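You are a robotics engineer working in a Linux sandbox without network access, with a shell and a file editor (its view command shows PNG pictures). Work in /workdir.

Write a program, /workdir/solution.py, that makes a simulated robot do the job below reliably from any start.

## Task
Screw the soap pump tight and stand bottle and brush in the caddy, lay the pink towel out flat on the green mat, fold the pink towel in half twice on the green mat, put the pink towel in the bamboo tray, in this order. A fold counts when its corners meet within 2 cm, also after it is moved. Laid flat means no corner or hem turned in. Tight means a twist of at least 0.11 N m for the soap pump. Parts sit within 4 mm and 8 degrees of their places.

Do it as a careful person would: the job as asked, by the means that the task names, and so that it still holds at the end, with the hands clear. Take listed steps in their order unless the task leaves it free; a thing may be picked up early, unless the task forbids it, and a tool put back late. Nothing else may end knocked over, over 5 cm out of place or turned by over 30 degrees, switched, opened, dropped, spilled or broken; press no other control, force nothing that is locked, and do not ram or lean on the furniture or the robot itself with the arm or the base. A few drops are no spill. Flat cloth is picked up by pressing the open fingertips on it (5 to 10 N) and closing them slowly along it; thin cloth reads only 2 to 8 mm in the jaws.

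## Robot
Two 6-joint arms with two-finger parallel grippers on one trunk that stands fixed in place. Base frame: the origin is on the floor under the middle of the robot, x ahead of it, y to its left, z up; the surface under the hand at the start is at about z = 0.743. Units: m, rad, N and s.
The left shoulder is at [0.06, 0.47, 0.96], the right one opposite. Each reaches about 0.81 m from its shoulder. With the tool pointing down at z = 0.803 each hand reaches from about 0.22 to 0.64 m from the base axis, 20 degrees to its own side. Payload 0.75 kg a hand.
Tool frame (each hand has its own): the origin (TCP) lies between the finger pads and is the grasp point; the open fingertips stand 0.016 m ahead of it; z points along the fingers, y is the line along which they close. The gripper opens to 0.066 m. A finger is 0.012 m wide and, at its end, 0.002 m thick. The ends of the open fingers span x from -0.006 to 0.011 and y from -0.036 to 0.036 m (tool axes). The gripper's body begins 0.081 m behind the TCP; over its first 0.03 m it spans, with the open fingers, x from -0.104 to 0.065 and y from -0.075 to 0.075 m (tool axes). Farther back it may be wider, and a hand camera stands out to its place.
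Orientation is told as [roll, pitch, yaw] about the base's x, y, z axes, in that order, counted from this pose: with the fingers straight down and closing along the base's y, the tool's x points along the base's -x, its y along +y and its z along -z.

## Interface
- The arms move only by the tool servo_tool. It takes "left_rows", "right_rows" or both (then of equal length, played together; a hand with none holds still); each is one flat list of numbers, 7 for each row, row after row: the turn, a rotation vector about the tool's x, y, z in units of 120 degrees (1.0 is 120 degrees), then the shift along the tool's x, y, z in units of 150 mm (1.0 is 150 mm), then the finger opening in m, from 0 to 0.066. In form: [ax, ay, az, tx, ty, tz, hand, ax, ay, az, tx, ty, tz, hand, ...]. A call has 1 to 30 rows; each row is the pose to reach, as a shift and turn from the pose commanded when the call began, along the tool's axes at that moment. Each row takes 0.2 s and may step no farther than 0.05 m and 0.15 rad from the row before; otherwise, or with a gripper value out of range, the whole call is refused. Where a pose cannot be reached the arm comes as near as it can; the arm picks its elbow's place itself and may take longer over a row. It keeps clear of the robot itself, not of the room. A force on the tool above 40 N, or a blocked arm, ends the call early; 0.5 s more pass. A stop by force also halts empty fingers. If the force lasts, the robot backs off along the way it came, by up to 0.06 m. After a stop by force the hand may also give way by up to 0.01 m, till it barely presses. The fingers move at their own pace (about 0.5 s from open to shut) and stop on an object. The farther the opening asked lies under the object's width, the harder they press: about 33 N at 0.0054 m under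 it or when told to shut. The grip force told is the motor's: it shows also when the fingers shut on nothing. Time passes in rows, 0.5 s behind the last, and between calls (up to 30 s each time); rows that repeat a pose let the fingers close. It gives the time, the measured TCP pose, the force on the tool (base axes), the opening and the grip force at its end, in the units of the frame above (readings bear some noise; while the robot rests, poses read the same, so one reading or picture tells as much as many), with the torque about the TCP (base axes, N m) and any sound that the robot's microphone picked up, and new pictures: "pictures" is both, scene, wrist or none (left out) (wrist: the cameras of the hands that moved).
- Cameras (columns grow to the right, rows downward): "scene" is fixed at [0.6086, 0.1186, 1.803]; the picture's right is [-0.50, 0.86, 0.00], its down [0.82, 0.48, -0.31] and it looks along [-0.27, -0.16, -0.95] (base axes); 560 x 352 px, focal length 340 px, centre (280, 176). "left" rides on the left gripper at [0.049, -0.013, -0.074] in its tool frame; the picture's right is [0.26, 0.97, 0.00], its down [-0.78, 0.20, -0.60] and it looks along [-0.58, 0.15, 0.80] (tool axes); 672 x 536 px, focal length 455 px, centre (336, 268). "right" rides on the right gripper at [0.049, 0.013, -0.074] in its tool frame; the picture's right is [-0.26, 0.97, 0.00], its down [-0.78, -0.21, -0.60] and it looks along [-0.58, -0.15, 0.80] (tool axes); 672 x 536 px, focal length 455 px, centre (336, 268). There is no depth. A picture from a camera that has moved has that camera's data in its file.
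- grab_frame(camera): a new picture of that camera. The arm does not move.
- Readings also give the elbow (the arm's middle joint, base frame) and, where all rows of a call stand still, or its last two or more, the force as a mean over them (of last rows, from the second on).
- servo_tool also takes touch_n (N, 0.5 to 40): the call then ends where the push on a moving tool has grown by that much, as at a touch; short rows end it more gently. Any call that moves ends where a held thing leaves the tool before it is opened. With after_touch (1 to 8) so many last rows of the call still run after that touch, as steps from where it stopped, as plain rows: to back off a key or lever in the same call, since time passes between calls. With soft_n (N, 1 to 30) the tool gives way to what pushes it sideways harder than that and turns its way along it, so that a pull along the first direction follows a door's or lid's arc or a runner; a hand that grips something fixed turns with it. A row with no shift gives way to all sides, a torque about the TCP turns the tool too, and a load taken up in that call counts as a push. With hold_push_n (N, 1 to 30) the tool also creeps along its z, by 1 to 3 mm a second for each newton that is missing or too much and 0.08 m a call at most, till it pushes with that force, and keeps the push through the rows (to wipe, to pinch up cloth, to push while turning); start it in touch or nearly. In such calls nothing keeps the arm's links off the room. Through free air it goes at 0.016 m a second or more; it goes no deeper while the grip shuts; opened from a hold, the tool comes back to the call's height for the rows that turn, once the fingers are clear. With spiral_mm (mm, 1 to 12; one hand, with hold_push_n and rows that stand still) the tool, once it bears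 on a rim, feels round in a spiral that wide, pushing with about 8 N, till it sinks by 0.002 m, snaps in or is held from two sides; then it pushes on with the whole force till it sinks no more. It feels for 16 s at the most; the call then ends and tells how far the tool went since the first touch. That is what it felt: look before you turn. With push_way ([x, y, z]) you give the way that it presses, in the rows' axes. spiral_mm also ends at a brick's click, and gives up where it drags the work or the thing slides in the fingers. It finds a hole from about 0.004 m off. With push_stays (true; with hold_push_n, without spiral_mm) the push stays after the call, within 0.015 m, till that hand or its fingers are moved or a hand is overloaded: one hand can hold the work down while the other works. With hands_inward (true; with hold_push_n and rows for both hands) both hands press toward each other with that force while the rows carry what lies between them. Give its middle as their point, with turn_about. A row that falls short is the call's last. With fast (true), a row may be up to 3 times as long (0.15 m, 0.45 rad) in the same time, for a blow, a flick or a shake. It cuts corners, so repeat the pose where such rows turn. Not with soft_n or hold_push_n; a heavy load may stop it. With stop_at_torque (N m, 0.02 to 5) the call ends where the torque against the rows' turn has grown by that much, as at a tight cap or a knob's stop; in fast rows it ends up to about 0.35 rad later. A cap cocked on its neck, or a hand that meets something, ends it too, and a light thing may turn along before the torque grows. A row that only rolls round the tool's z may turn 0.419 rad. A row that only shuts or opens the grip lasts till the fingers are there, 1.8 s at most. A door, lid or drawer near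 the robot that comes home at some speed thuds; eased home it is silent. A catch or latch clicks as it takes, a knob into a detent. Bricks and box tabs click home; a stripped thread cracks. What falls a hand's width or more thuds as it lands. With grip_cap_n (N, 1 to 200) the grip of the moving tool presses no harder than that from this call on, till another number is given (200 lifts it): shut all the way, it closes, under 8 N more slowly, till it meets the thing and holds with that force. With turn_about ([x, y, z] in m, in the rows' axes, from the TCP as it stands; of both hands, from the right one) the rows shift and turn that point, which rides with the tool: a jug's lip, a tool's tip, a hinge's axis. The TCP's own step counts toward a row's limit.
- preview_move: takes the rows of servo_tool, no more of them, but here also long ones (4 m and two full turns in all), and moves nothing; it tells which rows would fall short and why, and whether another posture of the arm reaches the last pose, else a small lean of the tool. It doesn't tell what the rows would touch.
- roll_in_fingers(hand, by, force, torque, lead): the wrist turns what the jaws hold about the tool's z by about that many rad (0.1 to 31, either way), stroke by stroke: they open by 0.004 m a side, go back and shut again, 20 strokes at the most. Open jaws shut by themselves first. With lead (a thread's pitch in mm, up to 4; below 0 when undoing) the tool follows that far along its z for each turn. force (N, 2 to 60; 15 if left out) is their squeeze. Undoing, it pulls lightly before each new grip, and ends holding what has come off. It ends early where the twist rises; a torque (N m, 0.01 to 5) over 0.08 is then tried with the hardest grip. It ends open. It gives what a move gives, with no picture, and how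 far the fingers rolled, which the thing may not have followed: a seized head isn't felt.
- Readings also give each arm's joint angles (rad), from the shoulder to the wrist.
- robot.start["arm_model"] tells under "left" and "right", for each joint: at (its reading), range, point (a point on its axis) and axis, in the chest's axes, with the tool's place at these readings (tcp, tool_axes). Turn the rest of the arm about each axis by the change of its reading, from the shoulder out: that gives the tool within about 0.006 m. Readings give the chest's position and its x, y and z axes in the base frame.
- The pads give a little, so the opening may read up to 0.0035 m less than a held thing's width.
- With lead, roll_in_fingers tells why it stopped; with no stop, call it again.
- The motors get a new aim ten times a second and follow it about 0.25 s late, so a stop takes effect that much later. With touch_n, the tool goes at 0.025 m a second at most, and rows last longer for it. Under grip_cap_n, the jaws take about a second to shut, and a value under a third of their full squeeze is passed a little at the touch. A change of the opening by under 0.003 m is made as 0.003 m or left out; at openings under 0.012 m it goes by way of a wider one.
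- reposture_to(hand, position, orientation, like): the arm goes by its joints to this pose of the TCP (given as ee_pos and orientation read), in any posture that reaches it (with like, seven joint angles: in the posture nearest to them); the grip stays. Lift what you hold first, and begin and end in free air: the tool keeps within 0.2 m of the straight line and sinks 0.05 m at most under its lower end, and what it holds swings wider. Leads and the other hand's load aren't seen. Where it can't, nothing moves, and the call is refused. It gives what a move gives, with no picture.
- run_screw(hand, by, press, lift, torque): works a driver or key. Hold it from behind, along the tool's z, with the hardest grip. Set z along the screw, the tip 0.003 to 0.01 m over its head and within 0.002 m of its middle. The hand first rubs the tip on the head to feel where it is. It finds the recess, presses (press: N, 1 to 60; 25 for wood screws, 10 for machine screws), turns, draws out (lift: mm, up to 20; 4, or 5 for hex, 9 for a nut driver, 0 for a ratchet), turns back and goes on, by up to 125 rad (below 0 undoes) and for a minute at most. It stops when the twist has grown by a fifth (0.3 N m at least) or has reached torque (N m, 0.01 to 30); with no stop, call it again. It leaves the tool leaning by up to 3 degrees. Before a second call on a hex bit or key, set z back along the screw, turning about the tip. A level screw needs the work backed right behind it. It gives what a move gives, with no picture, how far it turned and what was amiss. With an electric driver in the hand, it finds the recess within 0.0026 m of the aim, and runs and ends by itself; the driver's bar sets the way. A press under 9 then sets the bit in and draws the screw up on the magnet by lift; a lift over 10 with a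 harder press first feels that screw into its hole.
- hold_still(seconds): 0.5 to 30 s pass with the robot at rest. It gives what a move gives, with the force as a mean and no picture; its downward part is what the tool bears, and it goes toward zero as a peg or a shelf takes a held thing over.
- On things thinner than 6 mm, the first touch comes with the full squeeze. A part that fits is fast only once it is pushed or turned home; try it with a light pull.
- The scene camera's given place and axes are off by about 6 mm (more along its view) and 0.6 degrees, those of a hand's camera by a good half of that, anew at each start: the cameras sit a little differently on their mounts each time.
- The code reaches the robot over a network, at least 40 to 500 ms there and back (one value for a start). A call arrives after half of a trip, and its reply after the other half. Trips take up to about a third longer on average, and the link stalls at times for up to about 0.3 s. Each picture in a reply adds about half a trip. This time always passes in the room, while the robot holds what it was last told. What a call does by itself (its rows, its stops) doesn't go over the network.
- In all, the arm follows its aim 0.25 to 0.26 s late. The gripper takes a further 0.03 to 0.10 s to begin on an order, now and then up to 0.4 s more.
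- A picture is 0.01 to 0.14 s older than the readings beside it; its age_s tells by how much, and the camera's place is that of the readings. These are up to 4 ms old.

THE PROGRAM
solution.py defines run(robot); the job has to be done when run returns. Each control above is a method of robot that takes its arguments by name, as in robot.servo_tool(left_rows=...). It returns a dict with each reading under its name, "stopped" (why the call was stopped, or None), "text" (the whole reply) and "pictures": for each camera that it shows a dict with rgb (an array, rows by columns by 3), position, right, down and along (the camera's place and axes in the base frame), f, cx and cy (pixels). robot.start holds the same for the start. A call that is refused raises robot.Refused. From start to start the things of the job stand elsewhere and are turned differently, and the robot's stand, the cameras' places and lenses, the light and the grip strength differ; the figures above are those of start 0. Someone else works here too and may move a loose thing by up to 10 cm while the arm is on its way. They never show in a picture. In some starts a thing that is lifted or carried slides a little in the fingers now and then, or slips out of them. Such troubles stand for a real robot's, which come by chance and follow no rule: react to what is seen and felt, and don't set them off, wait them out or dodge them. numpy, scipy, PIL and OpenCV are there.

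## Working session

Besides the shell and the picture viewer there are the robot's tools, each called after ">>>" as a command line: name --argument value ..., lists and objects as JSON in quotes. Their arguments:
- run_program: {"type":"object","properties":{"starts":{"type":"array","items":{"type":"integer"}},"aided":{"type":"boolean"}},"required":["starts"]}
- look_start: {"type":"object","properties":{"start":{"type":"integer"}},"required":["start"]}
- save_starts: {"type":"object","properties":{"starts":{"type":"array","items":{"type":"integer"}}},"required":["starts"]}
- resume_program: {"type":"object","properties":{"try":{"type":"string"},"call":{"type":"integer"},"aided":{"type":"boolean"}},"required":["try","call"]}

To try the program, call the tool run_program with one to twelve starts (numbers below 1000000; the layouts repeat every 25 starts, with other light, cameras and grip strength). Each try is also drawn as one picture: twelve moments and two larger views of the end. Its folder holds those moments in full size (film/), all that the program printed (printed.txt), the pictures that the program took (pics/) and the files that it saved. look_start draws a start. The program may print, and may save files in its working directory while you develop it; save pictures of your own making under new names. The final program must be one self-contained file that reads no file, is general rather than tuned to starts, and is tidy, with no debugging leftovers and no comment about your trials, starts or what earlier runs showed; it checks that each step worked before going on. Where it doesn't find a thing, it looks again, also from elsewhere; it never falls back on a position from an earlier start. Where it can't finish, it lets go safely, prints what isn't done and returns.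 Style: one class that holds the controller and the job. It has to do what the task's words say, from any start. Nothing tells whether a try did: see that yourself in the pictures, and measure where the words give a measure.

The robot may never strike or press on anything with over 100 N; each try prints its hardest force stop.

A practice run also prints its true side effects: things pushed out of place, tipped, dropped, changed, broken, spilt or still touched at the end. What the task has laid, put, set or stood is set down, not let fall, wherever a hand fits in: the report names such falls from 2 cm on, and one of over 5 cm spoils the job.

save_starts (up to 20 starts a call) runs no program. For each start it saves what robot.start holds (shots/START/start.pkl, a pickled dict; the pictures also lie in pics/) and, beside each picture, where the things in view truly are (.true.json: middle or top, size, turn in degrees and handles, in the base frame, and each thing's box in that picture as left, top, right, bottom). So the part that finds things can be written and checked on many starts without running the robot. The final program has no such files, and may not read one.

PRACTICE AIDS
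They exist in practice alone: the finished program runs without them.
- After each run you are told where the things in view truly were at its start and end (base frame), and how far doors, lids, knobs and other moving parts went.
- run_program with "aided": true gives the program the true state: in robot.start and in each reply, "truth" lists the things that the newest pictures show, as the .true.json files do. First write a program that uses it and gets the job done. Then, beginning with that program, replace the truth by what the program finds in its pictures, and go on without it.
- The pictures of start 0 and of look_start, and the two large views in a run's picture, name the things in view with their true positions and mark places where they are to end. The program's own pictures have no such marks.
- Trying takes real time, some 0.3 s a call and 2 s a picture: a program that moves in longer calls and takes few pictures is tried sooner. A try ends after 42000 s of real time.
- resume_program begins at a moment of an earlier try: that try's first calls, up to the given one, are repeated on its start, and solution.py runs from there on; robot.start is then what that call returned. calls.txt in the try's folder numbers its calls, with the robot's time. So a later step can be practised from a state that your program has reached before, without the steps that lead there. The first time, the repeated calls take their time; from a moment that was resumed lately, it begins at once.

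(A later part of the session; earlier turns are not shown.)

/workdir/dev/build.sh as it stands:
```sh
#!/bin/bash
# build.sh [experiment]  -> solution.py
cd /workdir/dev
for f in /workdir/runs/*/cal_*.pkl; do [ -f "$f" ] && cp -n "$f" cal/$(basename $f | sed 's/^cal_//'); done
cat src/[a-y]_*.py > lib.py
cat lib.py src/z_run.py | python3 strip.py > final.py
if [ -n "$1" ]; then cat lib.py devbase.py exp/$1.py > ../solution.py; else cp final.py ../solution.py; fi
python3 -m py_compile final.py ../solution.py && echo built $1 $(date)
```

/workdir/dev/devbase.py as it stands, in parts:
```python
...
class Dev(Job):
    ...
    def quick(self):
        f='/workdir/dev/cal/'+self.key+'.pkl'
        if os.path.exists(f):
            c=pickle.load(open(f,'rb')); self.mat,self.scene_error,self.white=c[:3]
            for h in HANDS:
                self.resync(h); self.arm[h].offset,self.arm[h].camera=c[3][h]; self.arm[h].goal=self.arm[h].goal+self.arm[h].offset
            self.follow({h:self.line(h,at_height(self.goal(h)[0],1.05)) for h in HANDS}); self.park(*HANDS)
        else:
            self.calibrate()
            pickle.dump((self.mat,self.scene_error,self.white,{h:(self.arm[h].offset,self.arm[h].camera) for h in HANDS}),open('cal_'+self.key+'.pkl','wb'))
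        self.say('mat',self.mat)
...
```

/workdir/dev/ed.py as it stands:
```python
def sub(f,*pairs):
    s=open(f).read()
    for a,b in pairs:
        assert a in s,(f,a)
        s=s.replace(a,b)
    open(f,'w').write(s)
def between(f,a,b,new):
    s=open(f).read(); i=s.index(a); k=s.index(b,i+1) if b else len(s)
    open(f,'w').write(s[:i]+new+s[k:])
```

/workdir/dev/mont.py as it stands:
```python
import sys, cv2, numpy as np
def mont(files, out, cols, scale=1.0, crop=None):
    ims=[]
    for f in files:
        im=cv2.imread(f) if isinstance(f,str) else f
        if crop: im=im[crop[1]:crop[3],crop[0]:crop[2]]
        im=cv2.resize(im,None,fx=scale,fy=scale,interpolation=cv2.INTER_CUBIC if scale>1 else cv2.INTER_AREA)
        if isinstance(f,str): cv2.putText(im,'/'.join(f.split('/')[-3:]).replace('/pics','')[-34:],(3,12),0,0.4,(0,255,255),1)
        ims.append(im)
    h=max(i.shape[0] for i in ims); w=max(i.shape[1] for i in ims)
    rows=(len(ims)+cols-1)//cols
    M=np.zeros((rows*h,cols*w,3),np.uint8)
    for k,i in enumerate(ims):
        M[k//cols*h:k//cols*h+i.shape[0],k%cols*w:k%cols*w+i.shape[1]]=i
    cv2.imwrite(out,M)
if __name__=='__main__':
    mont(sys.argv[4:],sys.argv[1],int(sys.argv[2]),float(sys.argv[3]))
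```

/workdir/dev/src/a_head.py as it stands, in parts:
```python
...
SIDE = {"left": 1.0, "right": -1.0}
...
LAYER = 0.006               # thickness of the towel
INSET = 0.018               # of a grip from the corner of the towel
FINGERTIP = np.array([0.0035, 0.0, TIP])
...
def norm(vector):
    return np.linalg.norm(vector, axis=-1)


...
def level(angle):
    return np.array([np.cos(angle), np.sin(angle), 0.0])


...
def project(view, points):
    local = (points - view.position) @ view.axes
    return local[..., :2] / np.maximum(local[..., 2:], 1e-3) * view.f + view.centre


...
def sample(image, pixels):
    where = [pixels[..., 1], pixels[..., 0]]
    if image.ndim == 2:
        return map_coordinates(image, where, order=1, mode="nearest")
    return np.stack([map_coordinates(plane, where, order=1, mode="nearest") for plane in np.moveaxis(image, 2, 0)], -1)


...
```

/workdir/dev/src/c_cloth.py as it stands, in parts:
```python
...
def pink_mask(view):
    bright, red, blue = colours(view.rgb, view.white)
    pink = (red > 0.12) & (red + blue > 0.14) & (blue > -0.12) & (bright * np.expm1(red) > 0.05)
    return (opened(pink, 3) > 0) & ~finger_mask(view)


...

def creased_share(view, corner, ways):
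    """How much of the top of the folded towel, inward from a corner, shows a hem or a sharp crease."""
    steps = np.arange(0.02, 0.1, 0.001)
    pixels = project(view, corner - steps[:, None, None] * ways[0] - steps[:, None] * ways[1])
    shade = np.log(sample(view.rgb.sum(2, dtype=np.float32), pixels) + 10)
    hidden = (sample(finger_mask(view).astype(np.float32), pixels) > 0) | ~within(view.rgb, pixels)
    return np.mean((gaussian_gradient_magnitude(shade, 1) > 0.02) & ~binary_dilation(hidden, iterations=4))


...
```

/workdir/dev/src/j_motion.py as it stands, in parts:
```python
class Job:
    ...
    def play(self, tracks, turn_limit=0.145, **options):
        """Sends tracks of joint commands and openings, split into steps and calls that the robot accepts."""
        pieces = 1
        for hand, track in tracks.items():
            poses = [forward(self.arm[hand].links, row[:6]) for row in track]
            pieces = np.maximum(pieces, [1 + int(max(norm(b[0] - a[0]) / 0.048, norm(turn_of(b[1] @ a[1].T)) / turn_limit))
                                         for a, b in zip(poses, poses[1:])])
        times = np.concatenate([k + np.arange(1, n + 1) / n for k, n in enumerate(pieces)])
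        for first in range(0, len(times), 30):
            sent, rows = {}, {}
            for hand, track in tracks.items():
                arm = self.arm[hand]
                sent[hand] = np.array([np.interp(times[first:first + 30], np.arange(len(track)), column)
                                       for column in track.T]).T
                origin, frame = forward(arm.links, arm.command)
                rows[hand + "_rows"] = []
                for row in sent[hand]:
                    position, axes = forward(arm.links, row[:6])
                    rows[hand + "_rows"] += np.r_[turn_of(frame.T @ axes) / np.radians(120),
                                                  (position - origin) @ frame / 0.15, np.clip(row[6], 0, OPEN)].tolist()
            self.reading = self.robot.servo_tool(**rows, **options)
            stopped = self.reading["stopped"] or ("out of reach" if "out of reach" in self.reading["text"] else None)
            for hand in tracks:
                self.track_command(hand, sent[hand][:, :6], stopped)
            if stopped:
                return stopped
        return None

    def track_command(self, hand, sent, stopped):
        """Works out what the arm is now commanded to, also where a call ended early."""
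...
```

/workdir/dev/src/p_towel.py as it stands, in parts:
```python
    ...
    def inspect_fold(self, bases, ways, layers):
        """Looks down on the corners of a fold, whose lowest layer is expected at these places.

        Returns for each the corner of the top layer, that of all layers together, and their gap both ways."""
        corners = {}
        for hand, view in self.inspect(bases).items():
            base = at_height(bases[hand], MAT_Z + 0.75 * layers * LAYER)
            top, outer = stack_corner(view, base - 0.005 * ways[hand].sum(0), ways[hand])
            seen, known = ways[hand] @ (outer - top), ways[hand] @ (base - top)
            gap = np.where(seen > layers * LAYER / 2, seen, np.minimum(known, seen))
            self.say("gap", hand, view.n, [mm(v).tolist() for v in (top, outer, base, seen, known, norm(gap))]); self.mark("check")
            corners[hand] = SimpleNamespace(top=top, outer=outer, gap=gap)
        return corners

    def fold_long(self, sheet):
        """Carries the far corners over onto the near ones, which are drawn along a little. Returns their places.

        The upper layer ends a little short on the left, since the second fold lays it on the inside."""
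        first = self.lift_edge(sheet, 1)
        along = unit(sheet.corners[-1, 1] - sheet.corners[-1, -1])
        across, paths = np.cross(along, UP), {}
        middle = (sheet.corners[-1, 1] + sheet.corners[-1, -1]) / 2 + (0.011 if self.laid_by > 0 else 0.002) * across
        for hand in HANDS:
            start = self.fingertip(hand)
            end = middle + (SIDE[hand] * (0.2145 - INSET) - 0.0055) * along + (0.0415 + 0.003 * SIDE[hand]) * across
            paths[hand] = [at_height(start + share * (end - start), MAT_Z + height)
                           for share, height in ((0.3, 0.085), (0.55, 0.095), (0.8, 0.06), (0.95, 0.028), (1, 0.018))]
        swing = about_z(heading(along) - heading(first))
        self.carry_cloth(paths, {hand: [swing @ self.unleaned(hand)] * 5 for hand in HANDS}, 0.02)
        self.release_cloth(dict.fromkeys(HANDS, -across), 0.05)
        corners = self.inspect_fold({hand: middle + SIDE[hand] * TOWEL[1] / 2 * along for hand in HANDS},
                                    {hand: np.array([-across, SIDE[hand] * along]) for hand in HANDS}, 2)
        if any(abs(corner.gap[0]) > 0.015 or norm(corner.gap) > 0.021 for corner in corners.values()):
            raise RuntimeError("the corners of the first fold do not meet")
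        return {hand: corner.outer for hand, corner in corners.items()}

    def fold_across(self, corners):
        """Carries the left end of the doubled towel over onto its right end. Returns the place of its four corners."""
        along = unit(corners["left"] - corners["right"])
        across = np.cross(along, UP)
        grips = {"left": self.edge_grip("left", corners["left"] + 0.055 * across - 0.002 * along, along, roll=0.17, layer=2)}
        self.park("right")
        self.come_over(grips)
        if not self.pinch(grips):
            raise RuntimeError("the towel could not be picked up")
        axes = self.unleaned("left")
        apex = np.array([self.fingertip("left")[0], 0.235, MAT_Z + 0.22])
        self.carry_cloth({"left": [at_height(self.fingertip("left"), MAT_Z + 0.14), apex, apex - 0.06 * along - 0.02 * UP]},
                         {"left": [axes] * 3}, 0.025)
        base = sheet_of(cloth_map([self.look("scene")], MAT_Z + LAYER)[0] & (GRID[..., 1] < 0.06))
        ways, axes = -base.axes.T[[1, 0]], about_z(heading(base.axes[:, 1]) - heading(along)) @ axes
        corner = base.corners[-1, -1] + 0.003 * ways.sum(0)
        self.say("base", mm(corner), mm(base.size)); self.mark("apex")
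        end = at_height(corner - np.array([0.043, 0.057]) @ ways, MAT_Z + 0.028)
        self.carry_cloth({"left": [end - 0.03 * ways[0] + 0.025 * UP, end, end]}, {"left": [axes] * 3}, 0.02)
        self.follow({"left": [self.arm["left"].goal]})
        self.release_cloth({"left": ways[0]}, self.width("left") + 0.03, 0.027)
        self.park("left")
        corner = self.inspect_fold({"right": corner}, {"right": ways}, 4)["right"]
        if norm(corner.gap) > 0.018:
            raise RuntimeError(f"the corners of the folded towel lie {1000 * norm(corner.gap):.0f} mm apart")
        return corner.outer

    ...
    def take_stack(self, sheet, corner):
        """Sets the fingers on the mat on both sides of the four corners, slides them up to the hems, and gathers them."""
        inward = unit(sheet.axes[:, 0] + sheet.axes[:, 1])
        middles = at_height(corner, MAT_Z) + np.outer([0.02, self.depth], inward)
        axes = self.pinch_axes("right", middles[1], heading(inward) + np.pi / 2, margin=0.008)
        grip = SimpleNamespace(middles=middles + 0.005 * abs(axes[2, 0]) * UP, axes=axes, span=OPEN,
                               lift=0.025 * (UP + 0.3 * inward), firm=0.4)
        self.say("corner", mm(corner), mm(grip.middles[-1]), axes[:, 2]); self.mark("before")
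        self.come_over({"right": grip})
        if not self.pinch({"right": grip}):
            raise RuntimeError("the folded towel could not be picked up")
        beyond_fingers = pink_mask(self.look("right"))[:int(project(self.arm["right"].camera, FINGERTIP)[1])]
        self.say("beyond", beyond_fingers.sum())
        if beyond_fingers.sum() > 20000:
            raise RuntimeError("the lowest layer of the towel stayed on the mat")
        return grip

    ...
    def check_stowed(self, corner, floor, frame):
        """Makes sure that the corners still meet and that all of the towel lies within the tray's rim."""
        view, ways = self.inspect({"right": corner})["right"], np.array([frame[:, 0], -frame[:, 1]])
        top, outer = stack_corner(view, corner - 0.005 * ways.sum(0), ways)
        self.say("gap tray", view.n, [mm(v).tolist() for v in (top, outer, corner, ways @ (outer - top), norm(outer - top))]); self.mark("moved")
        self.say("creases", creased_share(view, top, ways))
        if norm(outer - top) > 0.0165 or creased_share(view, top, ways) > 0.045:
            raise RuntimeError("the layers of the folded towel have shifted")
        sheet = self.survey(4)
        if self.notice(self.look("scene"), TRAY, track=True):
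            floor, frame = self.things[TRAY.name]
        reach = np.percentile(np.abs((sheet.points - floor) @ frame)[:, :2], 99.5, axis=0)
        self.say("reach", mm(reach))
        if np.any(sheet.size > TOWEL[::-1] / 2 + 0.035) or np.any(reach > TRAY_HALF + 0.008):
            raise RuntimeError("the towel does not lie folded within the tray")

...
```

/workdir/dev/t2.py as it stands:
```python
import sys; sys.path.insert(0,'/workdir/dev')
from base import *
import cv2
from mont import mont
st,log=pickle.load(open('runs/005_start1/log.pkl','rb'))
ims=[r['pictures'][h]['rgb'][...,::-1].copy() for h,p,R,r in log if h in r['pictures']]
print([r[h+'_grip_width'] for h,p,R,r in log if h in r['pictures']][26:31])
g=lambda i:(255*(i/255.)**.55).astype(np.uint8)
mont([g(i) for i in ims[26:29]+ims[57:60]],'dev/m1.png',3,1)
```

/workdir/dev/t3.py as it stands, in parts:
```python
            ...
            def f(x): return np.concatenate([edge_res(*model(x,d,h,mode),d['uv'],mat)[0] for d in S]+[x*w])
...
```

```bash
cd /workdir/dev; cp -r src /tmp/src_031pre; cat > /tmp/ed1.py <<'E'
import sys; sys.path.insert(0,'/workdir/dev')
from ed import *
sub('src/c_cloth.py',('''def creased_share(view, corner, ways):''','''def corner_spread(view, top, outer, ways):
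    """The greatest distance between the top layer's corner and those that stand out from under it."""
    steps = np.arange(-0.035, 0.015, 0.0005)
    points = outer + steps[:, None, None] * ways[0] + steps[:, None] * ways[1]
    points = points[sample(pink_mask(view).astype(np.float32), project(view, points)) > 0.5]
    tips = np.array([top] + [points[np.argsort(points @ (level(angle)[:2] @ ways))[-5:]].mean(0)
                             for angle in np.radians([20, 45, 70])])
    return norm(tips[:, None] - tips).max()


def creased_share(view, corner, ways):'''))
sub('src/p_towel.py',
('np.outer([0.02, self.depth], inward)','np.outer([0.02, 0.037], inward)'),
('(0.0415 + 0.003 * SIDE[hand]) * across','(0.0395 + 0.0015 * SIDE[hand]) * across'),
('np.array([0.043, 0.057]) @ ways','np.array([0.0445, 0.057]) @ ways'),
('''Returns for each the corner of the top layer, that of all layers together, and their gap both ways."""''',
 '''Returns for each the corner of all layers together, the top layer's gap to it both ways, and their spread."""'''),
('SimpleNamespace(top=top, outer=outer, gap=gap)','SimpleNamespace(outer=outer, gap=gap, spread=corner_spread(view, top, outer, ways[hand]))'),
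('''        if norm(corner.gap) > 0.018:
            raise RuntimeError(f"the corners of the folded towel lie {1000 * norm(corner.gap):.0f} mm apart")''',
'''        apart = max(norm(corner.gap), corner.spread)
        if apart > CORNERS_MEET:
            raise RuntimeError(f"the corners of the folded towel lie {1000 * apart:.0f} mm apart")'''),
('''        if norm(outer - top) > 0.0165 or creased_share(view, top, ways) > 0.045:
            raise RuntimeError("the layers of the folded towel have shifted")''',
'''        apart = max(norm(outer - top), corner_spread(view, top, outer, ways))
        if apart > CORNERS_MEET:
            raise RuntimeError(f"the corners of the towel in the tray lie {1000 * apart:.0f} mm apart")
        if creased_share(view, top, ways) > 0.045:
            raise RuntimeError("a layer of the folded towel has turned over")'''))
sub('src/a_head.py',('''INSET = 0.018 ''','''CORNERS_MEET = 0.018        # the 2 cm that are allowed, less the cameras' error
INSET = 0.018 '''))
E
python3 /tmp/ed1.py; grep -n "\.top\b" src/*.py exp/all3.py devbase.py; sed -n 24,52p src/j_motion.py; cat strip.py; cat src/z_run.py; cat exp/all3.py
```

```text
        camera = SimpleNamespace(position=np.array([0.0485, -0.013 * side, -0.074]),
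                                 axes=np.c_[right, np.cross(along, right), along], f=picture["f"],
                                 centre=np.array([picture["cx"], picture["cy"]]) - 0.5)
        return SimpleNamespace(links=links, camera=camera, offset=np.zeros(6), goal=joints, command=joints,
                               way=np.zeros(6), bias=np.zeros((2, 6)), sure=False, refused=[],
                               opening=start[hand + "_grip_width"])

    # ------------------------------------------------------------ where the arms are

    def read_joints(self, hand):
        """Joint angles as the motors tell them, refined by the more finely resolved pose reading."""
        rough = np.delete(self.reading[hand + "_joint angles"], 2)
        axes = Rotation.from_euler("xyz", self.reading[hand + "_orientation"]).as_matrix() @ DOWNWARD
        fine = inverse(self.arm[hand].links, np.array(self.reading[hand + "_ee_pos"]), axes, rough, -0.1)
        return fine if fine is not None and np.abs(fine - rough).max() < 0.006 else rough

    def joints(self, hand):
        return self.read_joints(hand) + self.arm[hand].offset

    def pose(self, hand):
        return forward(self.arm[hand].links, self.joints(hand))

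    def goal(self, hand):
        return forward(self.arm[hand].links, self.arm[hand].goal)

    def width(self, hand):
        return self.reading[hand + "_grip_width"]

    def solve(self, hand, position, axes, near=None, margin=0.11):
import re,sys
out=[]
for l in sys.stdin:
    if l.rstrip().endswith('#dev') or re.match(r'\s*self\.(say|seen|truth_line|state|tw|mark)\(',l): continue
    out.append(l)
sys.stdout.write(''.join(out))


def run(robot):
    Job(robot).work()grep: exp/all3.py: No such file or directory
cat: exp/all3.py: No such file or directory
```

```bash
cd /workdir/dev; ls -la exp src cal | head -80; n=$(cat /tmp/src_031pre/[a-y]_*.py devbase.py | wc -l); cat /tmp/src_031pre/[a-y]_*.py devbase.py | diff - <(head -$n ../solution.py) && echo same; tail -n +$((n+1)) ../solution.py > exp/all3.py; cat exp/all3.py
```

```text
cal:
total 148
drwxr-xr-x 2 agent agent 4096 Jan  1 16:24 .
drwxr-xr-x 7 agent agent 4096 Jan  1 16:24 ..
-rw-r--r-- 1 agent agent 1121 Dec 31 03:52 0.2611_-0.0854_291.9.pkl
-rw-r--r-- 1 agent agent 1121 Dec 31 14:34 0.2637_-0.1221_469.4.pkl
-rw-r--r-- 1 agent agent 1121 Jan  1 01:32 0.2915_-0.1018_337.1.pkl
-rw-r--r-- 1 agent agent 1121 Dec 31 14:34 0.3018_-0.1383_290.3.pkl
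-rw-r--r-- 1 agent agent 1121 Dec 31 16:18 0.3019_-0.1303_383.1.pkl
-rw-r--r-- 1 agent agent 1121 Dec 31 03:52 0.3022_-0.0612_336.0.pkl
-rw-r--r-- 1 agent agent 1121 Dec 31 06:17 0.3039_-0.1149_471.1.pkl
-rw-r--r-- 1 agent agent 1121 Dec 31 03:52 0.3072_-0.1049_316.7.pkl
-rw-r--r-- 1 agent agent 1121 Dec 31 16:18 0.3116_-0.1209_379.5.pkl
-rw-r--r-- 1 agent agent 1121 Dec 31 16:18 0.3168_-0.1230_349.2.pkl
-rw-r--r-- 1 agent agent 1121 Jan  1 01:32 0.3181_-0.1417_398.2.pkl
-rw-r--r-- 1 agent agent 1121 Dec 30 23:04 0.3222_-0.1169_339.5.pkl
-rw-r--r-- 1 agent agent 1121 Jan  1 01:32 0.3241_-0.1094_377.1.pkl
-rw-r--r-- 1 agent agent 1121 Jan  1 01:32 0.3259_-0.1581_292.3.pkl
-rw-r--r-- 1 agent agent 1121 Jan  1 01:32 0.3300_-0.1151_319.4.pkl
-rw-r--r-- 1 agent agent 1121 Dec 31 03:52 0.3442_-0.0991_430.5.pkl
-rw-r--r-- 1 agent agent 1121 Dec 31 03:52 0.3514_-0.1378_405.9.pkl
-rw-r--r-- 1 agent agent 1121 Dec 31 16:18 0.3531_-0.1025_406.7.pkl
-rw-r--r-- 1 agent agent 1121 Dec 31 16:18 0.3559_-0.1218_327.3.pkl
-rw-r--r-- 1 agent agent 1121 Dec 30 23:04 0.3572_-0.1365_322.0.pkl
-rw-r--r-- 1 agent agent 1121 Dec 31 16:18 0.3573_-0.1190_429.3.pkl
-rw-r--r-- 1 agent agent 1121 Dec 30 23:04 0.3593_-0.0788_275.0.pkl
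-rw-r--r-- 1 agent agent 1121 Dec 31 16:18 0.3643_-0.1627_286.3.pkl
-rw-r--r-- 1 agent agent 1121 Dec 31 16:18 0.3660_-0.0743_310.0.pkl
-rw-r--r-- 1 agent agent 1121 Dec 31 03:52 0.3745_-0.1258_430.7.pkl
-rw-r--r-- 1 agent agent 1121 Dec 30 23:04 0.3756_-0.0996_314.5.pkl
-rw-r--r-- 1 agent agent 1121 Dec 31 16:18 0.3809_-0.0849_435.8.pkl
-rw-r--r-- 1 agent agent 1121 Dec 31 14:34 0.3882_-0.1354_373.2.pkl
-rw-r--r-- 1 agent agent 1121 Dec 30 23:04 0.3953_-0.0618_285.8.pkl
-rw-r--r-- 1 agent agent 1121 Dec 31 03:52 0.4005_-0.0630_404.0.pkl
-rw-r--r-- 1 agent agent 1121 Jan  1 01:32 0.4056_-0.0869_289.7.pkl
-rw-r--r-- 1 agent agent 1121 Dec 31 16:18 0.4105_-0.0788_483.6.pkl
-rw-r--r-- 1 agent agent 1121 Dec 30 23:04 0.4347_-0.0920_483.6.pkl
-rw-r--r-- 1 agent agent 1121 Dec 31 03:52 0.4501_-0.0967_404.3.pkl
-rw-r--r-- 1 agent agent 1121 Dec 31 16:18 0.4527_-0.0931_443.2.pkl

exp:
total 84
drwxr-xr-x 2 agent agent 4096 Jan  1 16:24 .
drwxr-xr-x 7 agent agent 4096 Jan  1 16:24 ..
-rw-r--r-- 1 agent agent  183 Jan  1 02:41 all1.py
-rw-r--r-- 1 agent agent  538 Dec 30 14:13 cal.py
-rw-r--r-- 1 agent agent 1481 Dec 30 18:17 pin.py
-rw-r--r-- 1 agent agent  777 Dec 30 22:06 pm1.py
-rw-r--r-- 1 agent agent 3537 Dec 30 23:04 pm2.py
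-rw-r--r-- 1 agent agent  247 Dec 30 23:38 pm3.py
-rw-r--r-- 1 agent agent 1781 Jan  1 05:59 pm4.py
-rw-r--r-- 1 agent agent 1800 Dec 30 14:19 tw1.py
-rw-r--r-- 1 agent agent 2130 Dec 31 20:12 tw10.py
-rw-r--r-- 1 agent agent  918 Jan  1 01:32 tw11.py
-rw-r--r-- 1 agent agent  440 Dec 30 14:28 tw2.py
-rw-r--r-- 1 agent agent 2682 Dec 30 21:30 tw3.py
-rw-r--r-- 1 agent agent 2202 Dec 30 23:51 tw4.py
-rw-r--r-- 1 agent agent 2547 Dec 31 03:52 tw5.py
-rw-r--r-- 1 agent agent 2079 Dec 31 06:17 tw6.py
-rw-r--r-- 1 agent agent 1989 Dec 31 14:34 tw7.py
-rw-r--r-- 1 agent agent 4517 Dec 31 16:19 tw8.py
-rw-r--r-- 1 agent agent 3463 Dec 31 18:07 tw9.py

src:
total 140
drwxr-xr-x 2 agent agent  4096 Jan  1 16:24 .
drwxr-xr-x 7 agent agent  4096 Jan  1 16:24 ..
-rw-r--r-- 1 agent agent 14004 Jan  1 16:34 a_head.py
-rw-r--r-- 1 agent agent 15044 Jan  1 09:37 b_things.py
-rw-r--r-- 1 agent agent  9641 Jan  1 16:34 c_cloth.py
-rw-r--r-- 1 agent agent 17269 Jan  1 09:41 j_motion.py
-rw-r--r-- 1 agent agent 26354 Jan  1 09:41 m_things.py
-rw-r--r-- 1 agent agent 33285 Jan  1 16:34 p_towel.py
-rw-r--r-- 1 agent agent    40 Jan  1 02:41 z_run.py
same
class P(Dev):
    pushed=False; twists=0
    def topple(self,shape,h):
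        self.pushed=True; self.locate(shape); foot=self.things[shape.name][0]; cols=self.columns(shape); opts=[]
        for a in np.radians(np.arange(0,360,20)+self.variant*7):
            w=level(a); land=foot+.07*w; start=foot-.05*w+h*UP; end=foot+.02*w+h*UP
            try: axes=self.reaching('left',end,self.reaching('left',start,tool_axes(self.outward('left',foot))))
            except RuntimeError: continue
            if all(self.has_room(p-axes@FINGERTIP,axes,.01,shape,.005) for p in (start,end)) and .3<land[0]<.62 and land[1]<.45:
                opts.append((min(.07,(norm(cols[:,:2]-land[:2])-cols[:,3]).min())+.001*np.sin(a*3+self.variant),start,end,axes))
        if not opts: self.say('NOPUSH'); return
        _,start,end,axes=max(opts,key=lambda o:o[0])
        self.travel('left',start-axes@FINGERTIP,axes,.014); self.move('left',end-axes@FINGERTIP,step=.01); self.rise('left'); self.robot.hold_still(seconds=1.5)
        self.look('scene'); self.say('TOPPLED',self.true_pose(shape) and [self.true_pose(shape)[k] for k in ('centre','tilt','yaw')])
        raise RuntimeError('toppled')
    def stand_in_caddy(self,shape,caddy):
        if not self.pushed and self.variant%12==1: self.topple(DISPENSER,.1)
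        if not self.pushed and self.variant%12==2 and shape is BRUSH: self.topple(BRUSH,.048)
        super().stand_in_caddy(shape,caddy); self.say('IN',shape.name)
    def shut(self,hands,rows):
        if self.steps_done==5: self.mark('slid'); self.look('right')
        super().shut(hands,rows)
    def inspect_fold(self,*a):
        self.found=super().inspect_fold(*a); return self.found
    def fold_across(self,*a):
        try: return super().fold_across(*a)
        except RuntimeError as e:
            C=np.array(self.truths['pink towel']['own_corners'])
            if 'mm apart' in str(e) and norm(C[:,None,:2]-C[:,:2]).max()<.024: self.say('WOULDFAIL',e); return self.found['right'].outer
            raise
    def put_towel_away(self):
        self.depth=[.034,.041][(self.variant+self.cycle)%2]; self.say('DEPTH',self.depth)
        super().put_towel_away(); self.say('SUCCESS'); self.steps_done=3; raise RuntimeError('again')
def run(robot):
    j=P(robot); j.cap=7000
    try:
        j.calibrate()
        try: j.fill_caddy(); j.say('FILLED')
        except RuntimeError as e: j.say('FAILED',e); j.stand_down()
        j.steps_done=3
        j.persist(j.drop_towel,j.put_towel_away,attempts=10)
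    except TimeUp: j.say('TIMEUP')
    except RuntimeError as e: j.say('GAVEUP',e)
```

```bash
cd /workdir/dev; grep -n "time_s" devbase.py mock.py | head -3; cat > /tmp/ed2.py <<'E'
import sys; sys.path.insert(0,'/workdir/dev')
from ed import *
sub('src/j_motion.py',('''                self.track_command(hand, sent[hand][:, :6], stopped)
            if stopped:
''','''                self.track_command(hand, sent[hand][:, :6], stopped)
            if stopped and "force" in stopped:
                print(f"A hand met something and was stopped after {self.reading['time_s']:.0f} s.")
            if stopped:
'''))
E
python3 /tmp/ed2.py; ./build.sh; wc -l final.py; awk 'length>130' final.py | wc -l; awk 'length>140' final.py; cat /tmp/t3.py; cat src/b_things.py
```

```text
devbase.py:10:        self.resumed=robot.start['time_s']>0.5
devbase.py:21:        with open('log.txt','a') as f: print('[%5.1f]'%self.reading['time_s'],*a,file=f)
devbase.py:22:        if a and str(a[0]).isupper() and a[0]!='TOWEL': print('[%5.1f r%4.0f]'%(self.reading['time_s'],time.time()-self.t0),*a,flush=True)
built Fri Jan 1 16:34:45 UTC 2027
2095 final.py
5
import sys; sys.path.insert(0,'/workdir/dev')
from mock import *
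Mock.resync=lambda s,h:None
lib.pink_mask=lambda v:np.zeros((536,672),bool); lib.creased_share=lambda *a:0
def mask(x,y,sx,sy,yaw=0):
    L=(GRID-[x,y,0])@about_z(yaw); return (abs(L[...,0])<sx/2)&(abs(L[...,1])<sy/2)
for k,mat in enumerate([(.38,-.005,0),(.43,.045,0),(.43,-.005,0),(.38,.045,0)]*3):
    j=Mock(mat); j.loud=k==int(sys.argv[1]); j.scene=None
    j.things={FILLED.name:(j.on_mat(-.08,.315,0.0),about_z(k))}
    j.notice=lambda *a,**k:True; j.things['tray']=(j.on_mat(-.01,-.39,-.003),np.eye(3))
    xc=mat[0]+np.clip(.4-mat[0],-.022,.022); yc=mat[1]-.01; yaw=[0,.1,-.1][k//4]
    lib.stack_corner=lambda v,g,w:(g-.004*w[0]-.002*w[1],g+.005*w[0])
    try:
        sh=sheet_of(mask(xc,yc,.297,.435,yaw)); j.lay_again(sh,-1); j.lay_again(sh,1); corners=j.fold_long(sh); j.say('--- fold2')
        heap=mask(xc-.08,.045,.155,.22,yaw); base=mask(xc-.08,.045,.155,.22,yaw); lib.cloth_map=lambda v,z:(heap,~heap)
        c=j.fold_across(corners); j.say('--- stow')
        chk=j.check_stowed
        def check(c,fl,fr):
            heap[:]=mask(*fl[:2],.22,.16); chk(c,fl,fr)
        j.check_stowed=check; j.stow(c)
        print(k,round(j.t),'maxstep',[round(np.abs(np.diff(j.trail[h],axis=0)).max(),2) for h in HANDS])
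    except RuntimeError as e:
        import traceback; print(k,e,[f.name for f in traceback.extract_tb(e.__traceback__)])
# ---------------------------------------------------------------- the small things in pictures

def lathed(*rings, middle=(0.0, 0.0)):
    """Points of a convex round body, from rings of (radius, height) in millimetres."""
    around = np.array([level(angle) for angle in np.linspace(0, 2 * np.pi, 24, endpoint=False)])
    return np.vstack([radius * around + [*middle, height] for radius, height in rings]) / 1000


def rounded_box(half_x, half_y, radius, bottom, top, x=0.0):
    return np.vstack([lathed((radius, bottom), (radius, top), middle=(x + i * (half_x - radius), k * (half_y - radius)))
                      for i in (-1, 1) for k in (-1, 1)])


def black(bright, red, blue):
    neutral = (np.abs(red) < 0.14) & (np.abs(red + blue - 0.04) < 0.2)
    return [neutral & (bright < limit) for limit in (0.3, 0.4, 0.5, 0.62, 0.76, 0.92)]


def slate(bright, red, blue):
    neutral = (np.abs(red) < 0.16) & (np.abs(red + blue - 0.06) < 0.18)
    return [neutral & (bright * np.exp(4 * (red - blue)) < limit) for limit in (0.36, 0.45, 0.55, 0.66, 0.78, 0.92)]


def amber(bright, red, blue):
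    return [(red - blue > 2 * limit) & (red > limit) & (blue < -0.03) & (bright < 0.9) for limit in (0.13, 0.2, 0.28)]


def wooden(bright, red, blue):
    return [(red - blue > limit) & (red > 0.08) & (red < 0.34) & (red + blue < 0) & (bright > 0.45) for limit in (0.3, 0.42)]


def bamboo(bright, red, blue):
    return [(red - blue > limit) & (red > 0.05) & (red + blue < 0.05) & (bright > 0.15) for limit in (0.3, 0.42, 0.54)]


def resting(height, tilt, roll, count, period=2 * np.pi):
    """The poses in which a thing can rest on the table, turned in so many steps."""
    return [(height * UP, about_z(period * k / count) @ about_y(tilt) @ about_z(roll)) for k in range(count)]


def shape_of(name, parts, masks, contrast, poses, columns, width=0.0, bulk=(), holes=(), cover=(), waist=()):
    """A thing as convex parts, with how its colour stands out, and the poses in which it rests (and may fall).

    Columns (middle, radius) enclose it; bulk is more of it in other colours; cover may hide the parts.
    While it lies, it is gripped at its waist (place along its axis, width)."""
    return SimpleNamespace(name=name, parts=parts, masks=masks, contrast=contrast, poses=poses, columns=columns,
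                           width=width, bulk=list(bulk), holes=holes, cover=list(cover), waist=waist,
                           middle=np.vstack(parts).mean(0))


FOOT, LABEL = lathed((25, 0), (25, 35)), lathed((26.5, 33), (26.5, 70))
SHOULDER = lathed((25, 69), (25, 78), (22.8, 85.5), (17.2, 90.5), (12, 94))
BOTTLE = shape_of("soap bottle", [SHOULDER, lathed((10, 90), (10, 108))], amber, [0.8, -1, -0.2],
                  [resting(0, 0, 0, 1), resting(0.025, np.pi / 2, 0, 30)],
                  [([0, 0, 0.025], 0.026), ([0, 0, 0.068], 0.026), ([0, 0, 0.096], 0.013)], 0.049,
                  [lathed((26, 0), (26, 85), (12, 108))], waist=(0.055, 0.049))
DISPENSER = shape_of("soap bottle with its pump", [SHOULDER], amber, BOTTLE.contrast, BOTTLE.poses,
                     BOTTLE.columns + [([0, 0, 0.112], 0.028)], 0.031, BOTTLE.bulk + [lathed((17, 90), (17, 140))],
                     cover=[lathed((17, 93), (17, 116), (11, 138))], waist=(0.06, 0.049))
BRUSH = shape_of("brush", [lathed((18.5, 22), (18.5, 34)), lathed((8, 36), (13.5, 48), (15, 56), (13.4, 62), (7, 66))],
                 wooden, [1, 0, -1], [resting(0, 0, 0, 1), resting(0.019, np.pi / 2, 0, 24)],
                 [([0, 0, 0.018], 0.02), ([0, 0, 0.047], 0.02)], 0.029, [lathed((20, 0), (20, 34))], waist=(0.028, 0.037))
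PUMP = shape_of("soap pump", [lathed((15.7, 0), (15.7, 17), (13.5, 21)), lathed((4.5, 20), (4.5, 36)),
                              lathed((9.7, 33.7), (9.7, 42.8)), rounded_box(13.4, 3, 1, 36.8, 41.8, 13.4)],
                black, [0, -1, 0], [resting(0, 0, 0, 12) + resting(0.0195, 1.79, 1.32, 18) + resting(0.0195, 1.79, -1.32, 18)],
                [([0, 0, 0.012], 0.02), ([0.012, 0, 0.035], 0.016)], 0.031, waist=(0.012, 0.031))
ROUND_PUMP = shape_of("pump without its nozzle", PUMP.parts[:-1], black, PUMP.contrast, [], [])
CADDY = shape_of("caddy", [rounded_box(68, 34, 12, 0, 34)], slate, [-2.2, 0, 1.2], [resting(0, 0, 0, 15, np.pi)],
                 [([x, 0, -0.004], 0.04) for x in (-0.036, 0, 0.036)],
                 holes=[lathed((26, 33.5), middle=(30, 0)), lathed((20, 33.5), middle=(-36, 0))])
IN_HOLE = [lathed((26.5, 30), (26.5, 93), (17, 102), (17, 124), (11, 146), middle=(30, 0))]
FILLED = shape_of("caddy with the bottle", CADDY.parts, slate, CADDY.contrast, [resting(0, 0, 0, 30)],
                  CADDY.columns + [([0.03, 0, 0.12], 0.028)], bulk=IN_HOLE, holes=CADDY.holes[1:], cover=IN_HOLE)
TRAY = shape_of("tray", [rounded_box(145, 105, 4, 0, 22)], bamboo, [1, 0, -1], [resting(0, 0, 0, 36, np.pi)], [])
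SHAPES = {shape.name: shape for shape in (CADDY, FILLED, BOTTLE, DISPENSER, BRUSH, PUMP, TRAY)}
HOLES = {DISPENSER.name: np.array([0.030, 0, 0.034]), BRUSH.name: np.array([-0.036, 0, 0.034])}
NECK = np.array([0, 0, 0.108])
SCREWED = np.array([0, 0, 0.096])   # the pump's lower rim over the bottle's foot
COLLAR_GRIP = 0.0215        # of the TCP over the pump's lower rim
# How far a fit may stray from a pose (shift and turn): seen from afar, from close by, and in the fingers.
ON_TABLE = np.array([0.008, 0.008, 0.0008, 0.003, 0.003, 0.2])
CLOSE_BY = np.array([0.008, 0.008, 0.004, 0.003, 0.003, 0.1])
IN_HAND = np.array([0.003, 0.003, 0.003, 0.006, 0.006, 0.06])


def placed(pose, points):
    return pose[0] + points @ pose[1].T


def in_frame(frame, pose):
    return (pose[0] - frame[0]) @ frame[1], frame[1].T @ pose[1]


def compose(frame, pose):
    return placed(frame, pose[0]), frame[1] @ pose[1]


def alike(first, second, distance, angle):
    return norm(first[0] - second[0]) < distance and norm(turn_of(first[1].T @ second[1])) < angle


def stands(pose):
    return pose[1][2, 2] > 0.7


def standing_spot(shape):
    return BOTTLE_SPOT if shape.masks is amber else STANDING_SPOT


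def lying_height(shape):
    return shape.poses[-1][-1][0][2]


def parts_in_view(shape, pose):
    """The parts that show in a thing's own colour, and those that cover them. A lying bottle shows its foot too."""
    if shape.masks is amber and not stands(pose):
        return shape.parts + [FOOT], shape.cover + [LABEL]
    return shape.parts, shape.cover


def gripper_points(opening):
    """Points on the fingers, the body and the camera of a gripper (tool axes)."""
    fingers = [[x, side * (opening / 2 + y), TIP - h] for h in np.arange(0, 0.095, 0.012) for side in (1, -1)
               for x in (-0.003 - 0.37 * h, 0.009 + 0.2 * h) for y in (0, 0.002 + 0.42 * h)]
    body = [[x, y, z] for x in np.linspace(-0.104, 0.065, 8) for y in np.linspace(-0.075, 0.075, 7) for z in (-0.081, -0.13)]
    return np.array(fingers + body + [[x, y, -0.062] for x in (0.04, 0.065) for y in (-0.03, 0, 0.03)])


def hulls(view, parts):
    """For each convex part, the points that make its outline in a picture, and their pixels."""
    for part in parts:
        pixels = project(view, part).astype(np.float32)
        order = cv2.convexHull(pixels, returnPoints=False)[:, 0]
        yield part[order], pixels[order]


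def silhouette(view, parts):
    mask = np.zeros(view.rgb.shape[:2], np.uint8)
    for _, pixels in hulls(view, parts):
        cv2.fillConvexPoly(mask, np.int32(np.clip(pixels, -2000, 2000) * 8), 1, shift=3)
    return mask > 0


def contour(view, parts):
    """Points along the outline of a body, and the outward direction of each in the picture."""
    shapes, points, normals = list(hulls(view, parts)), [], []
    for corners, pixels in shapes:
        corners, pixels = np.vstack([corners, corners[:1]]), np.vstack([pixels, pixels[:1]])
        steps = np.diff(pixels, axis=0)
        marks = np.r_[0, np.cumsum(norm(steps))]
        along = np.arange(0.5, marks[-1], max(2.5, marks[-1] / 120))
        edge = np.searchsorted(marks, along) - 1
        spots = corners[edge] + (corners[edge + 1] - corners[edge]) * ((along - marks[edge]) / norm(steps)[edge])[:, None]
        outward = unit(steps[edge])[:, ::-1] * [1, -1]
        free = [all(cv2.pointPolygonTest(hull, tuple(pixel), False) < 0 for _, hull in shapes)
                for pixel in project(view, spots) + 2 * outward]
        points.append(spots[free])
        normals.append(outward[free])
    return np.vstack(points), np.vstack(normals)


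def fit_outline(view, shape, pose, spread, hidden=False, reach=0.008):
    """Moves a shape's pose until its outline lies on the edges in a picture.

    Returns the pose and the share of the visible outline that met an edge."""
    image = np.log(cv2.GaussianBlur(view.rgb.astype(np.float32), (0, 0), 0.8) + 8) @ np.float32(shape.contrast)
    parts, cover = parts_in_view(shape, pose)
    hidden = (finger_mask(view) | hidden | silhouette(view, [placed(pose, part) for part in cover])).astype(np.float32)
    centre, axes, change = placed(pose, shape.middle), pose[1], np.zeros(6)

    def moved(x):
        turned = turn(x[3:]) @ axes
        return centre + x[:3] - turned @ shape.middle, turned

    for reach in np.maximum(np.array([reach, reach / 2, 0.002, 0.001]) * view.f / norm(centre - view.position), 2):
        groups = [parts] + [[hole] for hole in shape.holes]
        points, normals = map(np.vstack, zip(*(contour(view, [placed(pose, part) for part in group]) for group in groups)))
        pixels, steps = project(view, points), np.arange(-reach - 1, reach + 1.1, 0.5)
        across = pixels[:, None] + normals[:, None] * steps[:, None]
        fall = -(np.gradient(sample(image, across), axis=1) * (sample(hidden, across) == 0))[:, 1:-1]
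        visible = within(image, pixels, 4) & (sample(hidden, pixels) == 0)
        good = visible & (fall.max(1) > 0.015)
        found = pixels + normals * (steps[1] + 0.5 * peak_places(fall))[:, None]
        local = (points - pose[0]) @ pose[1]

        def misfit(x):
            return np.sum((project(view, placed(moved(x), local)) - found) * normals, 1)[good]

        def robust(x):
            values = 3 * misfit(x) / reach
            return np.r_[5 * x / spread, np.sign(values) * reach / 3 * np.sqrt(np.log1p(values ** 2))]

        change = least_squares(robust, change, x_scale=spread, max_nfev=12).x
        pose = moved(change)
    return pose, np.sum(np.abs(misfit(change)) < reach) / max(visible.sum(), 0.3 * len(points))


def ground_height(mat, point):
    return MAT_Z if np.all(np.abs(((point - at_height(mat, 0)) @ about_z(mat[2]))[:2]) < MAT_HALF) else TABLE_Z


def centroid(mask):
    moments = cv2.moments(mask.view(np.uint8), True)
    return np.array([moments["m10"], moments["m01"]]) / max(moments["m00"], 1)


def showing(view, shape, pose):
    """The pixels in which a thing shows its own colour."""
    mask = np.zeros(view.rgb.shape[:2], bool)
    parts = [(placed(pose, part), own) for group, own in zip(parts_in_view(shape, pose), (True, False)) for part in group]
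    for part, own in sorted(parts, key=lambda part: -norm(part[0].mean(0) - view.position)):
        mask[silhouette(view, [part])] = own
    return mask


def match_blob(view, shape, poses, blob, visible, mat):
    """These resting poses, moved so that a thing's silhouette lies on a blob, each after its overlap with it."""
    pixel, area, options = centroid(blob), np.count_nonzero(blob), []
    middle = np.vstack(parts_in_view(shape, poses[0])[0]).mean(0)
    for origin, axes in poses:
        height = placed((origin, axes), middle)[2]
        height += ground_height(mat, on_plane(view, pixel, TABLE_Z + height))
        spot = on_plane(view, pixel, height)
        drawn = showing(view, shape, (spot - axes @ middle, axes)) & visible
        on_table = 0.2 < spot[0] < 0.84 and (-0.6 if shape is TRAY else -0.27) < spot[1] < 0.62
        if not (on_table and 0.4 < np.count_nonzero(drawn) / area < 2.5):
            break
        pose = on_plane(view, 2 * pixel - centroid(drawn), height) - axes @ middle, axes
        drawn = showing(view, shape, pose) & visible
        options.append((np.count_nonzero(drawn & blob) / np.count_nonzero(drawn | blob), pose))
    return options


def best_matches(matches, least):
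    """The four matches that overlap most, among those that differ from each other."""
    chosen = []
    for overlap, pose in sorted(matches, key=lambda match: -match[0]):
        if overlap > least and len(chosen) < 4 and not any(alike(pose, other, 0.004, 0.4) for _, other in chosen):
            chosen.append((overlap, pose))
    return chosen


def find(view, shape, mat, hidden=False, fallen=False):
    """The pose of a thing that rests on the table in a picture, or None. The label parts a fallen bottle's colour."""
    visible, options = ~(finger_mask(view) | hidden), []
    bright, red, blue = colours(view.rgb, view.white, 0.7)
    for poses in shape.poses[:1 + fallen]:
        parted, matches = shape.masks is amber and not stands(poses[0]), []
        for mask in shape.masks(bright, red, blue):
            found = map(silhouette_of, blobs(opened(mask & visible, 3 if view.name == "scene" else 5), 25)[:12])
            found = [blob for blob in found if shape.masks is not amber or np.median(red[blob]) > 0.3]
            joined = (np.any(pieces, 0) for count in (2, 3) for pieces in combinations(found[:4], count))
            for blob in joined if parted else found:
                matches += match_blob(view, shape, poses, blob, visible, mat)
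        options += best_matches(matches, 0.45 if parted else 0.55)
    if shape is CADDY:
        options += [(overlap, (pose[0], pose[1] @ about_z(np.pi))) for overlap, pose in options]
    fits = [(overlap, *fit_outline(view, shape, pose, ON_TABLE, hidden)) for overlap, pose in options]
    _, pose, quality = max(fits, key=lambda fit: fit[0] + 2 * fit[2], default=(0, None, 0))
    find.fits = fits  #dev
    return pose if quality > 0.6 else None


def silhouette_of(blob):
    return cv2.fillPoly(np.zeros(blob.shape, np.uint8), [np.int32(outline(blob))], 1) > 0


def facing_nozzle(view, foot):
    """The axes of an upright pump, from where the colour of its head reaches out beyond its round parts."""
    foot = fit_outline(view, ROUND_PUMP, (foot, np.eye(3)), CLOSE_BY / 2, reach=0.004)[0][0]
    bright, red, blue = colours(view.rgb, view.white)
    image = np.dstack([np.log(bright), 4 * red, 4 * blue])
    difference = image - np.median(sample(image, project(view, foot + lathed((5, 42.8)))), 0)
    body = silhouette(view, [foot + part * [1.13, 1.13, 1] for part in ROUND_PUMP.parts + [lathed((15.7, -4), (15.7, 0))]])
    likeness = np.clip(0.6 - norm(np.maximum(difference, [0, -9, -9])), -0.1, 0.3) * ~(finger_mask(view) | body)
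    frames = [about_z(angle) for angle in np.radians(np.arange(0, 360, 8))]
    scores = [likeness[silhouette(view, [placed((foot, axes), PUMP.parts[-1])])].sum() for axes in frames]
    return frames[np.argmax(gaussian_filter1d(scores, 1.0, mode="wrap"))]
```

```bash
cd /workdir/dev; sed -i 's/lib.creased_share=lambda \*a:0/lib.creased_share=lib.corner_spread=lambda *a:0/' /tmp/t3.py; python3 /tmp/t3.py 99; timeout 400 python3 /tmp/t2.py 99 | tail -30; cat > /tmp/lint.py <<'E'
import ast,builtins,symtable,re,sys
src=open('/workdir/solution.py').read(); tree=ast.parse(src)
top=symtable.symtable(src,'s','exec'); G={s.get_name() for s in top.get_symbols() if s.is_assigned() or s.is_imported() or s.is_namespace()}
used=set()
def walk(t):
    for s in t.get_symbols():
        if s.is_global() and s.is_referenced():
            used.add(s.get_name())
            if s.get_name() not in G and not hasattr(builtins,s.get_name()): print('undefined',s.get_name(),t.get_name())
        if t.get_type()=='function' and s.is_local() and not s.is_referenced() and not s.get_name().startswith(('_','.')) and s.get_name()!='self':
            def free(t,n): return any((n in c.get_identifiers() and c.lookup(n).is_free()) or free(c,n) for c in t.get_children())
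            if not free(t,s.get_name()): print('unused local',s.get_name(),t.get_name())
    for c in t.get_children(): walk(c)
walk(top); used|={s.get_name() for s in top.get_symbols() if s.is_referenced()}
print('unused globals',G-used)
cls=[n for n in tree.body if isinstance(n,ast.ClassDef)][0]; M={f.name for f in cls.body if isinstance(f,ast.FunctionDef)}
A=[n for n in ast.walk(cls) if isinstance(n,ast.Attribute) and isinstance(n.value,ast.Name) and n.value.id=='self']
S={n.attr for n in A if isinstance(n.ctx,ast.Store)}; L={n.attr for n in A if isinstance(n.ctx,ast.Load)}
print('missing',L-S-M,'unused',(S|M)-L)
E
python3 /tmp/lint.py; grep -n "say\|#dev\|truth\|mm(" ../solution.py
```

```text
0 203 maxstep [np.float64(0.26), np.float64(0.28)]
1 139 maxstep [np.float64(0.24), np.float64(0.23)]
2 139 maxstep [np.float64(0.24), np.float64(0.25)]
3 142 maxstep [np.float64(0.21), np.float64(0.28)]
4 140 maxstep [np.float64(0.19), np.float64(0.24)]
5 141 maxstep [np.float64(0.24), np.float64(0.24)]
6 140 maxstep [np.float64(0.19), np.float64(0.26)]
7 140 maxstep [np.float64(0.21), np.float64(0.24)]
8 141 maxstep [np.float64(0.25), np.float64(0.23)]
9 141 maxstep [np.float64(0.24), np.float64(0.2)]
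10 141 maxstep [np.float64(0.25), np.float64(0.21)]
11 141 maxstep [np.float64(0.25), np.float64(0.21)]
0 ok t=214 cpu 0.5 ['ttle 0/0', 'pump 0/18', 'pump 38/0', 'pump 0/76', 'pump 0/10', 'rush 19/-131'] maxstep 3.14
1 ok t=222 cpu 0.4 ['ttle 7/0', 'pump 0/165', 'pump 38/0', 'pump 0/76', 'pump 0/15', 'rush 7/-16'] maxstep 3.14
2 ok t=212 cpu 0.4 ['ttle 0/0', 'pump 0/-71', 'pump 38/0', 'pump 0/76', 'pump 0/21', 'rush 11/-84'] maxstep 3.14
3 ok t=222 cpu 0.5 ['ttle 4/0', 'pump 0/-126', 'pump 38/0', 'pump 0/76', 'pump 0/13', 'rush 15/-141'] maxstep 3.14
4 ok t=213 cpu 0.3 ['ttle 0/0', 'pump 0/-76', 'pump 38/0', 'pump 0/76', 'pump 0/26', 'rush 11/0'] maxstep 3.14
5 ok t=210 cpu 0.3 ['ttle 0/0', 'pump 0/37', 'pump 38/0', 'pump 0/76', 'pump 0/14', 'rush 7/0'] maxstep 3.14
6 ok t=244 cpu 0.4 ['ttle 0/0', 'pump 0/2', 'pump 0/36', 'pump 38/0', 'pump 0/76', 'pump 0/16', 'rush 7/0'] maxstep 3.14
7 ok t=216 cpu 0.3 ['ttle 0/0', 'pump 7/-117', 'pump 38/0', 'pump 0/76', 'pump 0/12', 'rush 7/0'] maxstep 3.14
8 ok t=209 cpu 1.3 ['ttle 0/0', 'pump 11/49', 'pump 38/0', 'pump 0/76', 'pump 0/15', 'rush 4/0'] maxstep 3.14
9 ok t=215 cpu 0.4 ['ttle 0/0', 'pump 0/93', 'pump 38/0', 'pump 0/76', 'pump 0/15', 'rush 7/0'] maxstep 3.14
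10 ok t=214 cpu 0.9 ['ttle 7/0', 'pump 0/-49', 'pump 38/0', 'pump 0/76', 'pump 0/18', 'rush 11/-89'] maxstep 3.14
11 ok t=213 cpu 0.3 ['ttle 0/0', 'pump 0/-105', 'pump 38/0', 'pump 0/76', 'pump 0/22', 'rush 7/0'] maxstep 3.14
12 ok t=215 cpu 0.3 ['ttle 7/0', 'pump 7/40', 'pump 38/0', 'pump 0/76', 'pump 0/16', 'rush 7/0'] maxstep 3.14
13 ok t=217 cpu 0.3 ['ttle 0/0', 'pump 0/-152', 'pump 38/0', 'pump 0/76', 'pump 0/17', 'rush 7/0'] maxstep 3.14
14 ok t=214 cpu 0.3 ['ttle 27/0', 'pump 0/-93', 'pump 38/0', 'pump 0/76', 'pump 0/14', 'rush 7/-17'] maxstep 3.14
15 ok t=213 cpu 0.3 ['ttle 0/0', 'pump 0/28', 'pump 38/0', 'pump 0/76', 'pump 0/16', 'rush 7/-124'] maxstep 3.14
16 ok t=217 cpu 0.4 ['ttle 0/0', 'pump 0/-64', 'pump 38/0', 'pump 0/76', 'pump 0/21', 'rush 15/0'] maxstep 3.14
17 ok t=208 cpu 0.3 ['ttle 0/0', 'pump 0/7', 'pump 38/0', 'pump 0/76', 'pump 0/9', 'rush 7/17'] maxstep 3.14
18 ok t=213 cpu 0.4 ['ttle 24/0', 'pump 0/-91', 'pump 38/0', 'pump 0/76', 'pump 0/19', 'rush 11/-35'] maxstep 3.14
19 ok t=220 cpu 0.4 ['ttle 0/0', 'pump 11/53', 'pump 38/0', 'pump 0/76', 'pump 0/12', 'rush 11/-126'] maxstep 3.14
20 ok t=211 cpu 0.3 ['ttle 0/0', 'pump 0/-48', 'pump 38/0', 'pump 0/76', 'pump 0/13', 'rush 7/0'] maxstep 3.14
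21 ok t=209 cpu 0.8 ['ttle 0/0', 'pump 0/-59', 'pump 38/0', 'pump 0/76', 'pump 0/11', 'rush 7/-50'] maxstep 3.14
22 ok t=212 cpu 0.3 ['ttle 0/0', 'pump 0/9', 'pump 38/0', 'pump 0/76', 'pump 0/15', 'rush 7/0'] maxstep 3.14
23 ok t=225 cpu 0.9 ['ttle 0/0', 'pump 0/127', 'pump 38/0', 'pump 0/76', 'pump 0/16', 'rush 11/-126'] maxstep 3.14
24 ok t=218 cpu 0.3 ['ttle 0/0', 'pump 7/-169', 'pump 38/0', 'pump 0/76', 'pump 0/20', 'rush 7/0'] maxstep 3.14
unused local times resampled
unused local yaw leanings
unused local out leanings
unused local least blobs
unused local labels blobs
unused local middle lathed
unused local around lathed
unused local half_x rounded_box
unused local half_y rounded_box
unused local radius rounded_box
unused local bottom rounded_box
unused local top rounded_box
unused local x rounded_box
unused local bright black
unused local neutral black
unused local bright slate
unused local neutral slate
unused local bright amber
unused local red amber
unused local blue amber
unused local bright wooden
unused local red wooden
unused local blue wooden
unused local bright bamboo
unused local red bamboo
unused local blue bamboo
unused local height resting
unused local tilt resting
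unused local roll resting
unused local period resting
unused local opening gripper_points
unused local likeness facing_nozzle
unused local middle top_flap
unused local turn_limit play
unused local first play
unused local posture calibrate
unused local but columns
unused local first put_down
unused local swing put_down
unused local counts trace
unused local count turn_down
unused local axes slide_fingers
unused local firm press
unused local rise press
unused local rows shut
unused local rise pinch
unused local height edge_grip
unused local inner edge_grip
unused local way lay_down
unused local drop lay_down
unused local across release_cloth
unused local shifts release_cloth
unused local span lay_out
unused local height lay_out
unused local ahead lay_out
unused local span shake_out
unused local swing lay_again
unused local start fold_long
unused local end fold_long
unused local swing fold_long
unused globals {'run'}
missing set() unused {'__init__', 'work'}
1209:        """Grips a thing with the left hand as a plan for its pose says, following it if it is moved meanwhile."""/workdir/dev/mock.py:27: RuntimeWarning: invalid value encountered in arccos
  P,R=s.goal(h); s.say(h,len(p)-1,'tip',mm(P+R@FINGERTIP),'lean %.0f'%np.degrees(np.arccos(-R[2,2])),'q',p[-1],'maxstep %.2f'%np.abs(np.diff(p,axis=0)).max())
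/workdir/dev/mock.py:27: RuntimeWarning: invalid value encountered in arccos
  P,R=s.goal(h); s.say(h,len(p)-1,'tip',mm(P+R@FINGERTIP),'lean %.0f'%np.degrees(np.arccos(-R[2,2])),'q',p[-1],'maxstep %.2f'%np.abs(np.diff(p,axis=0)).max())
```

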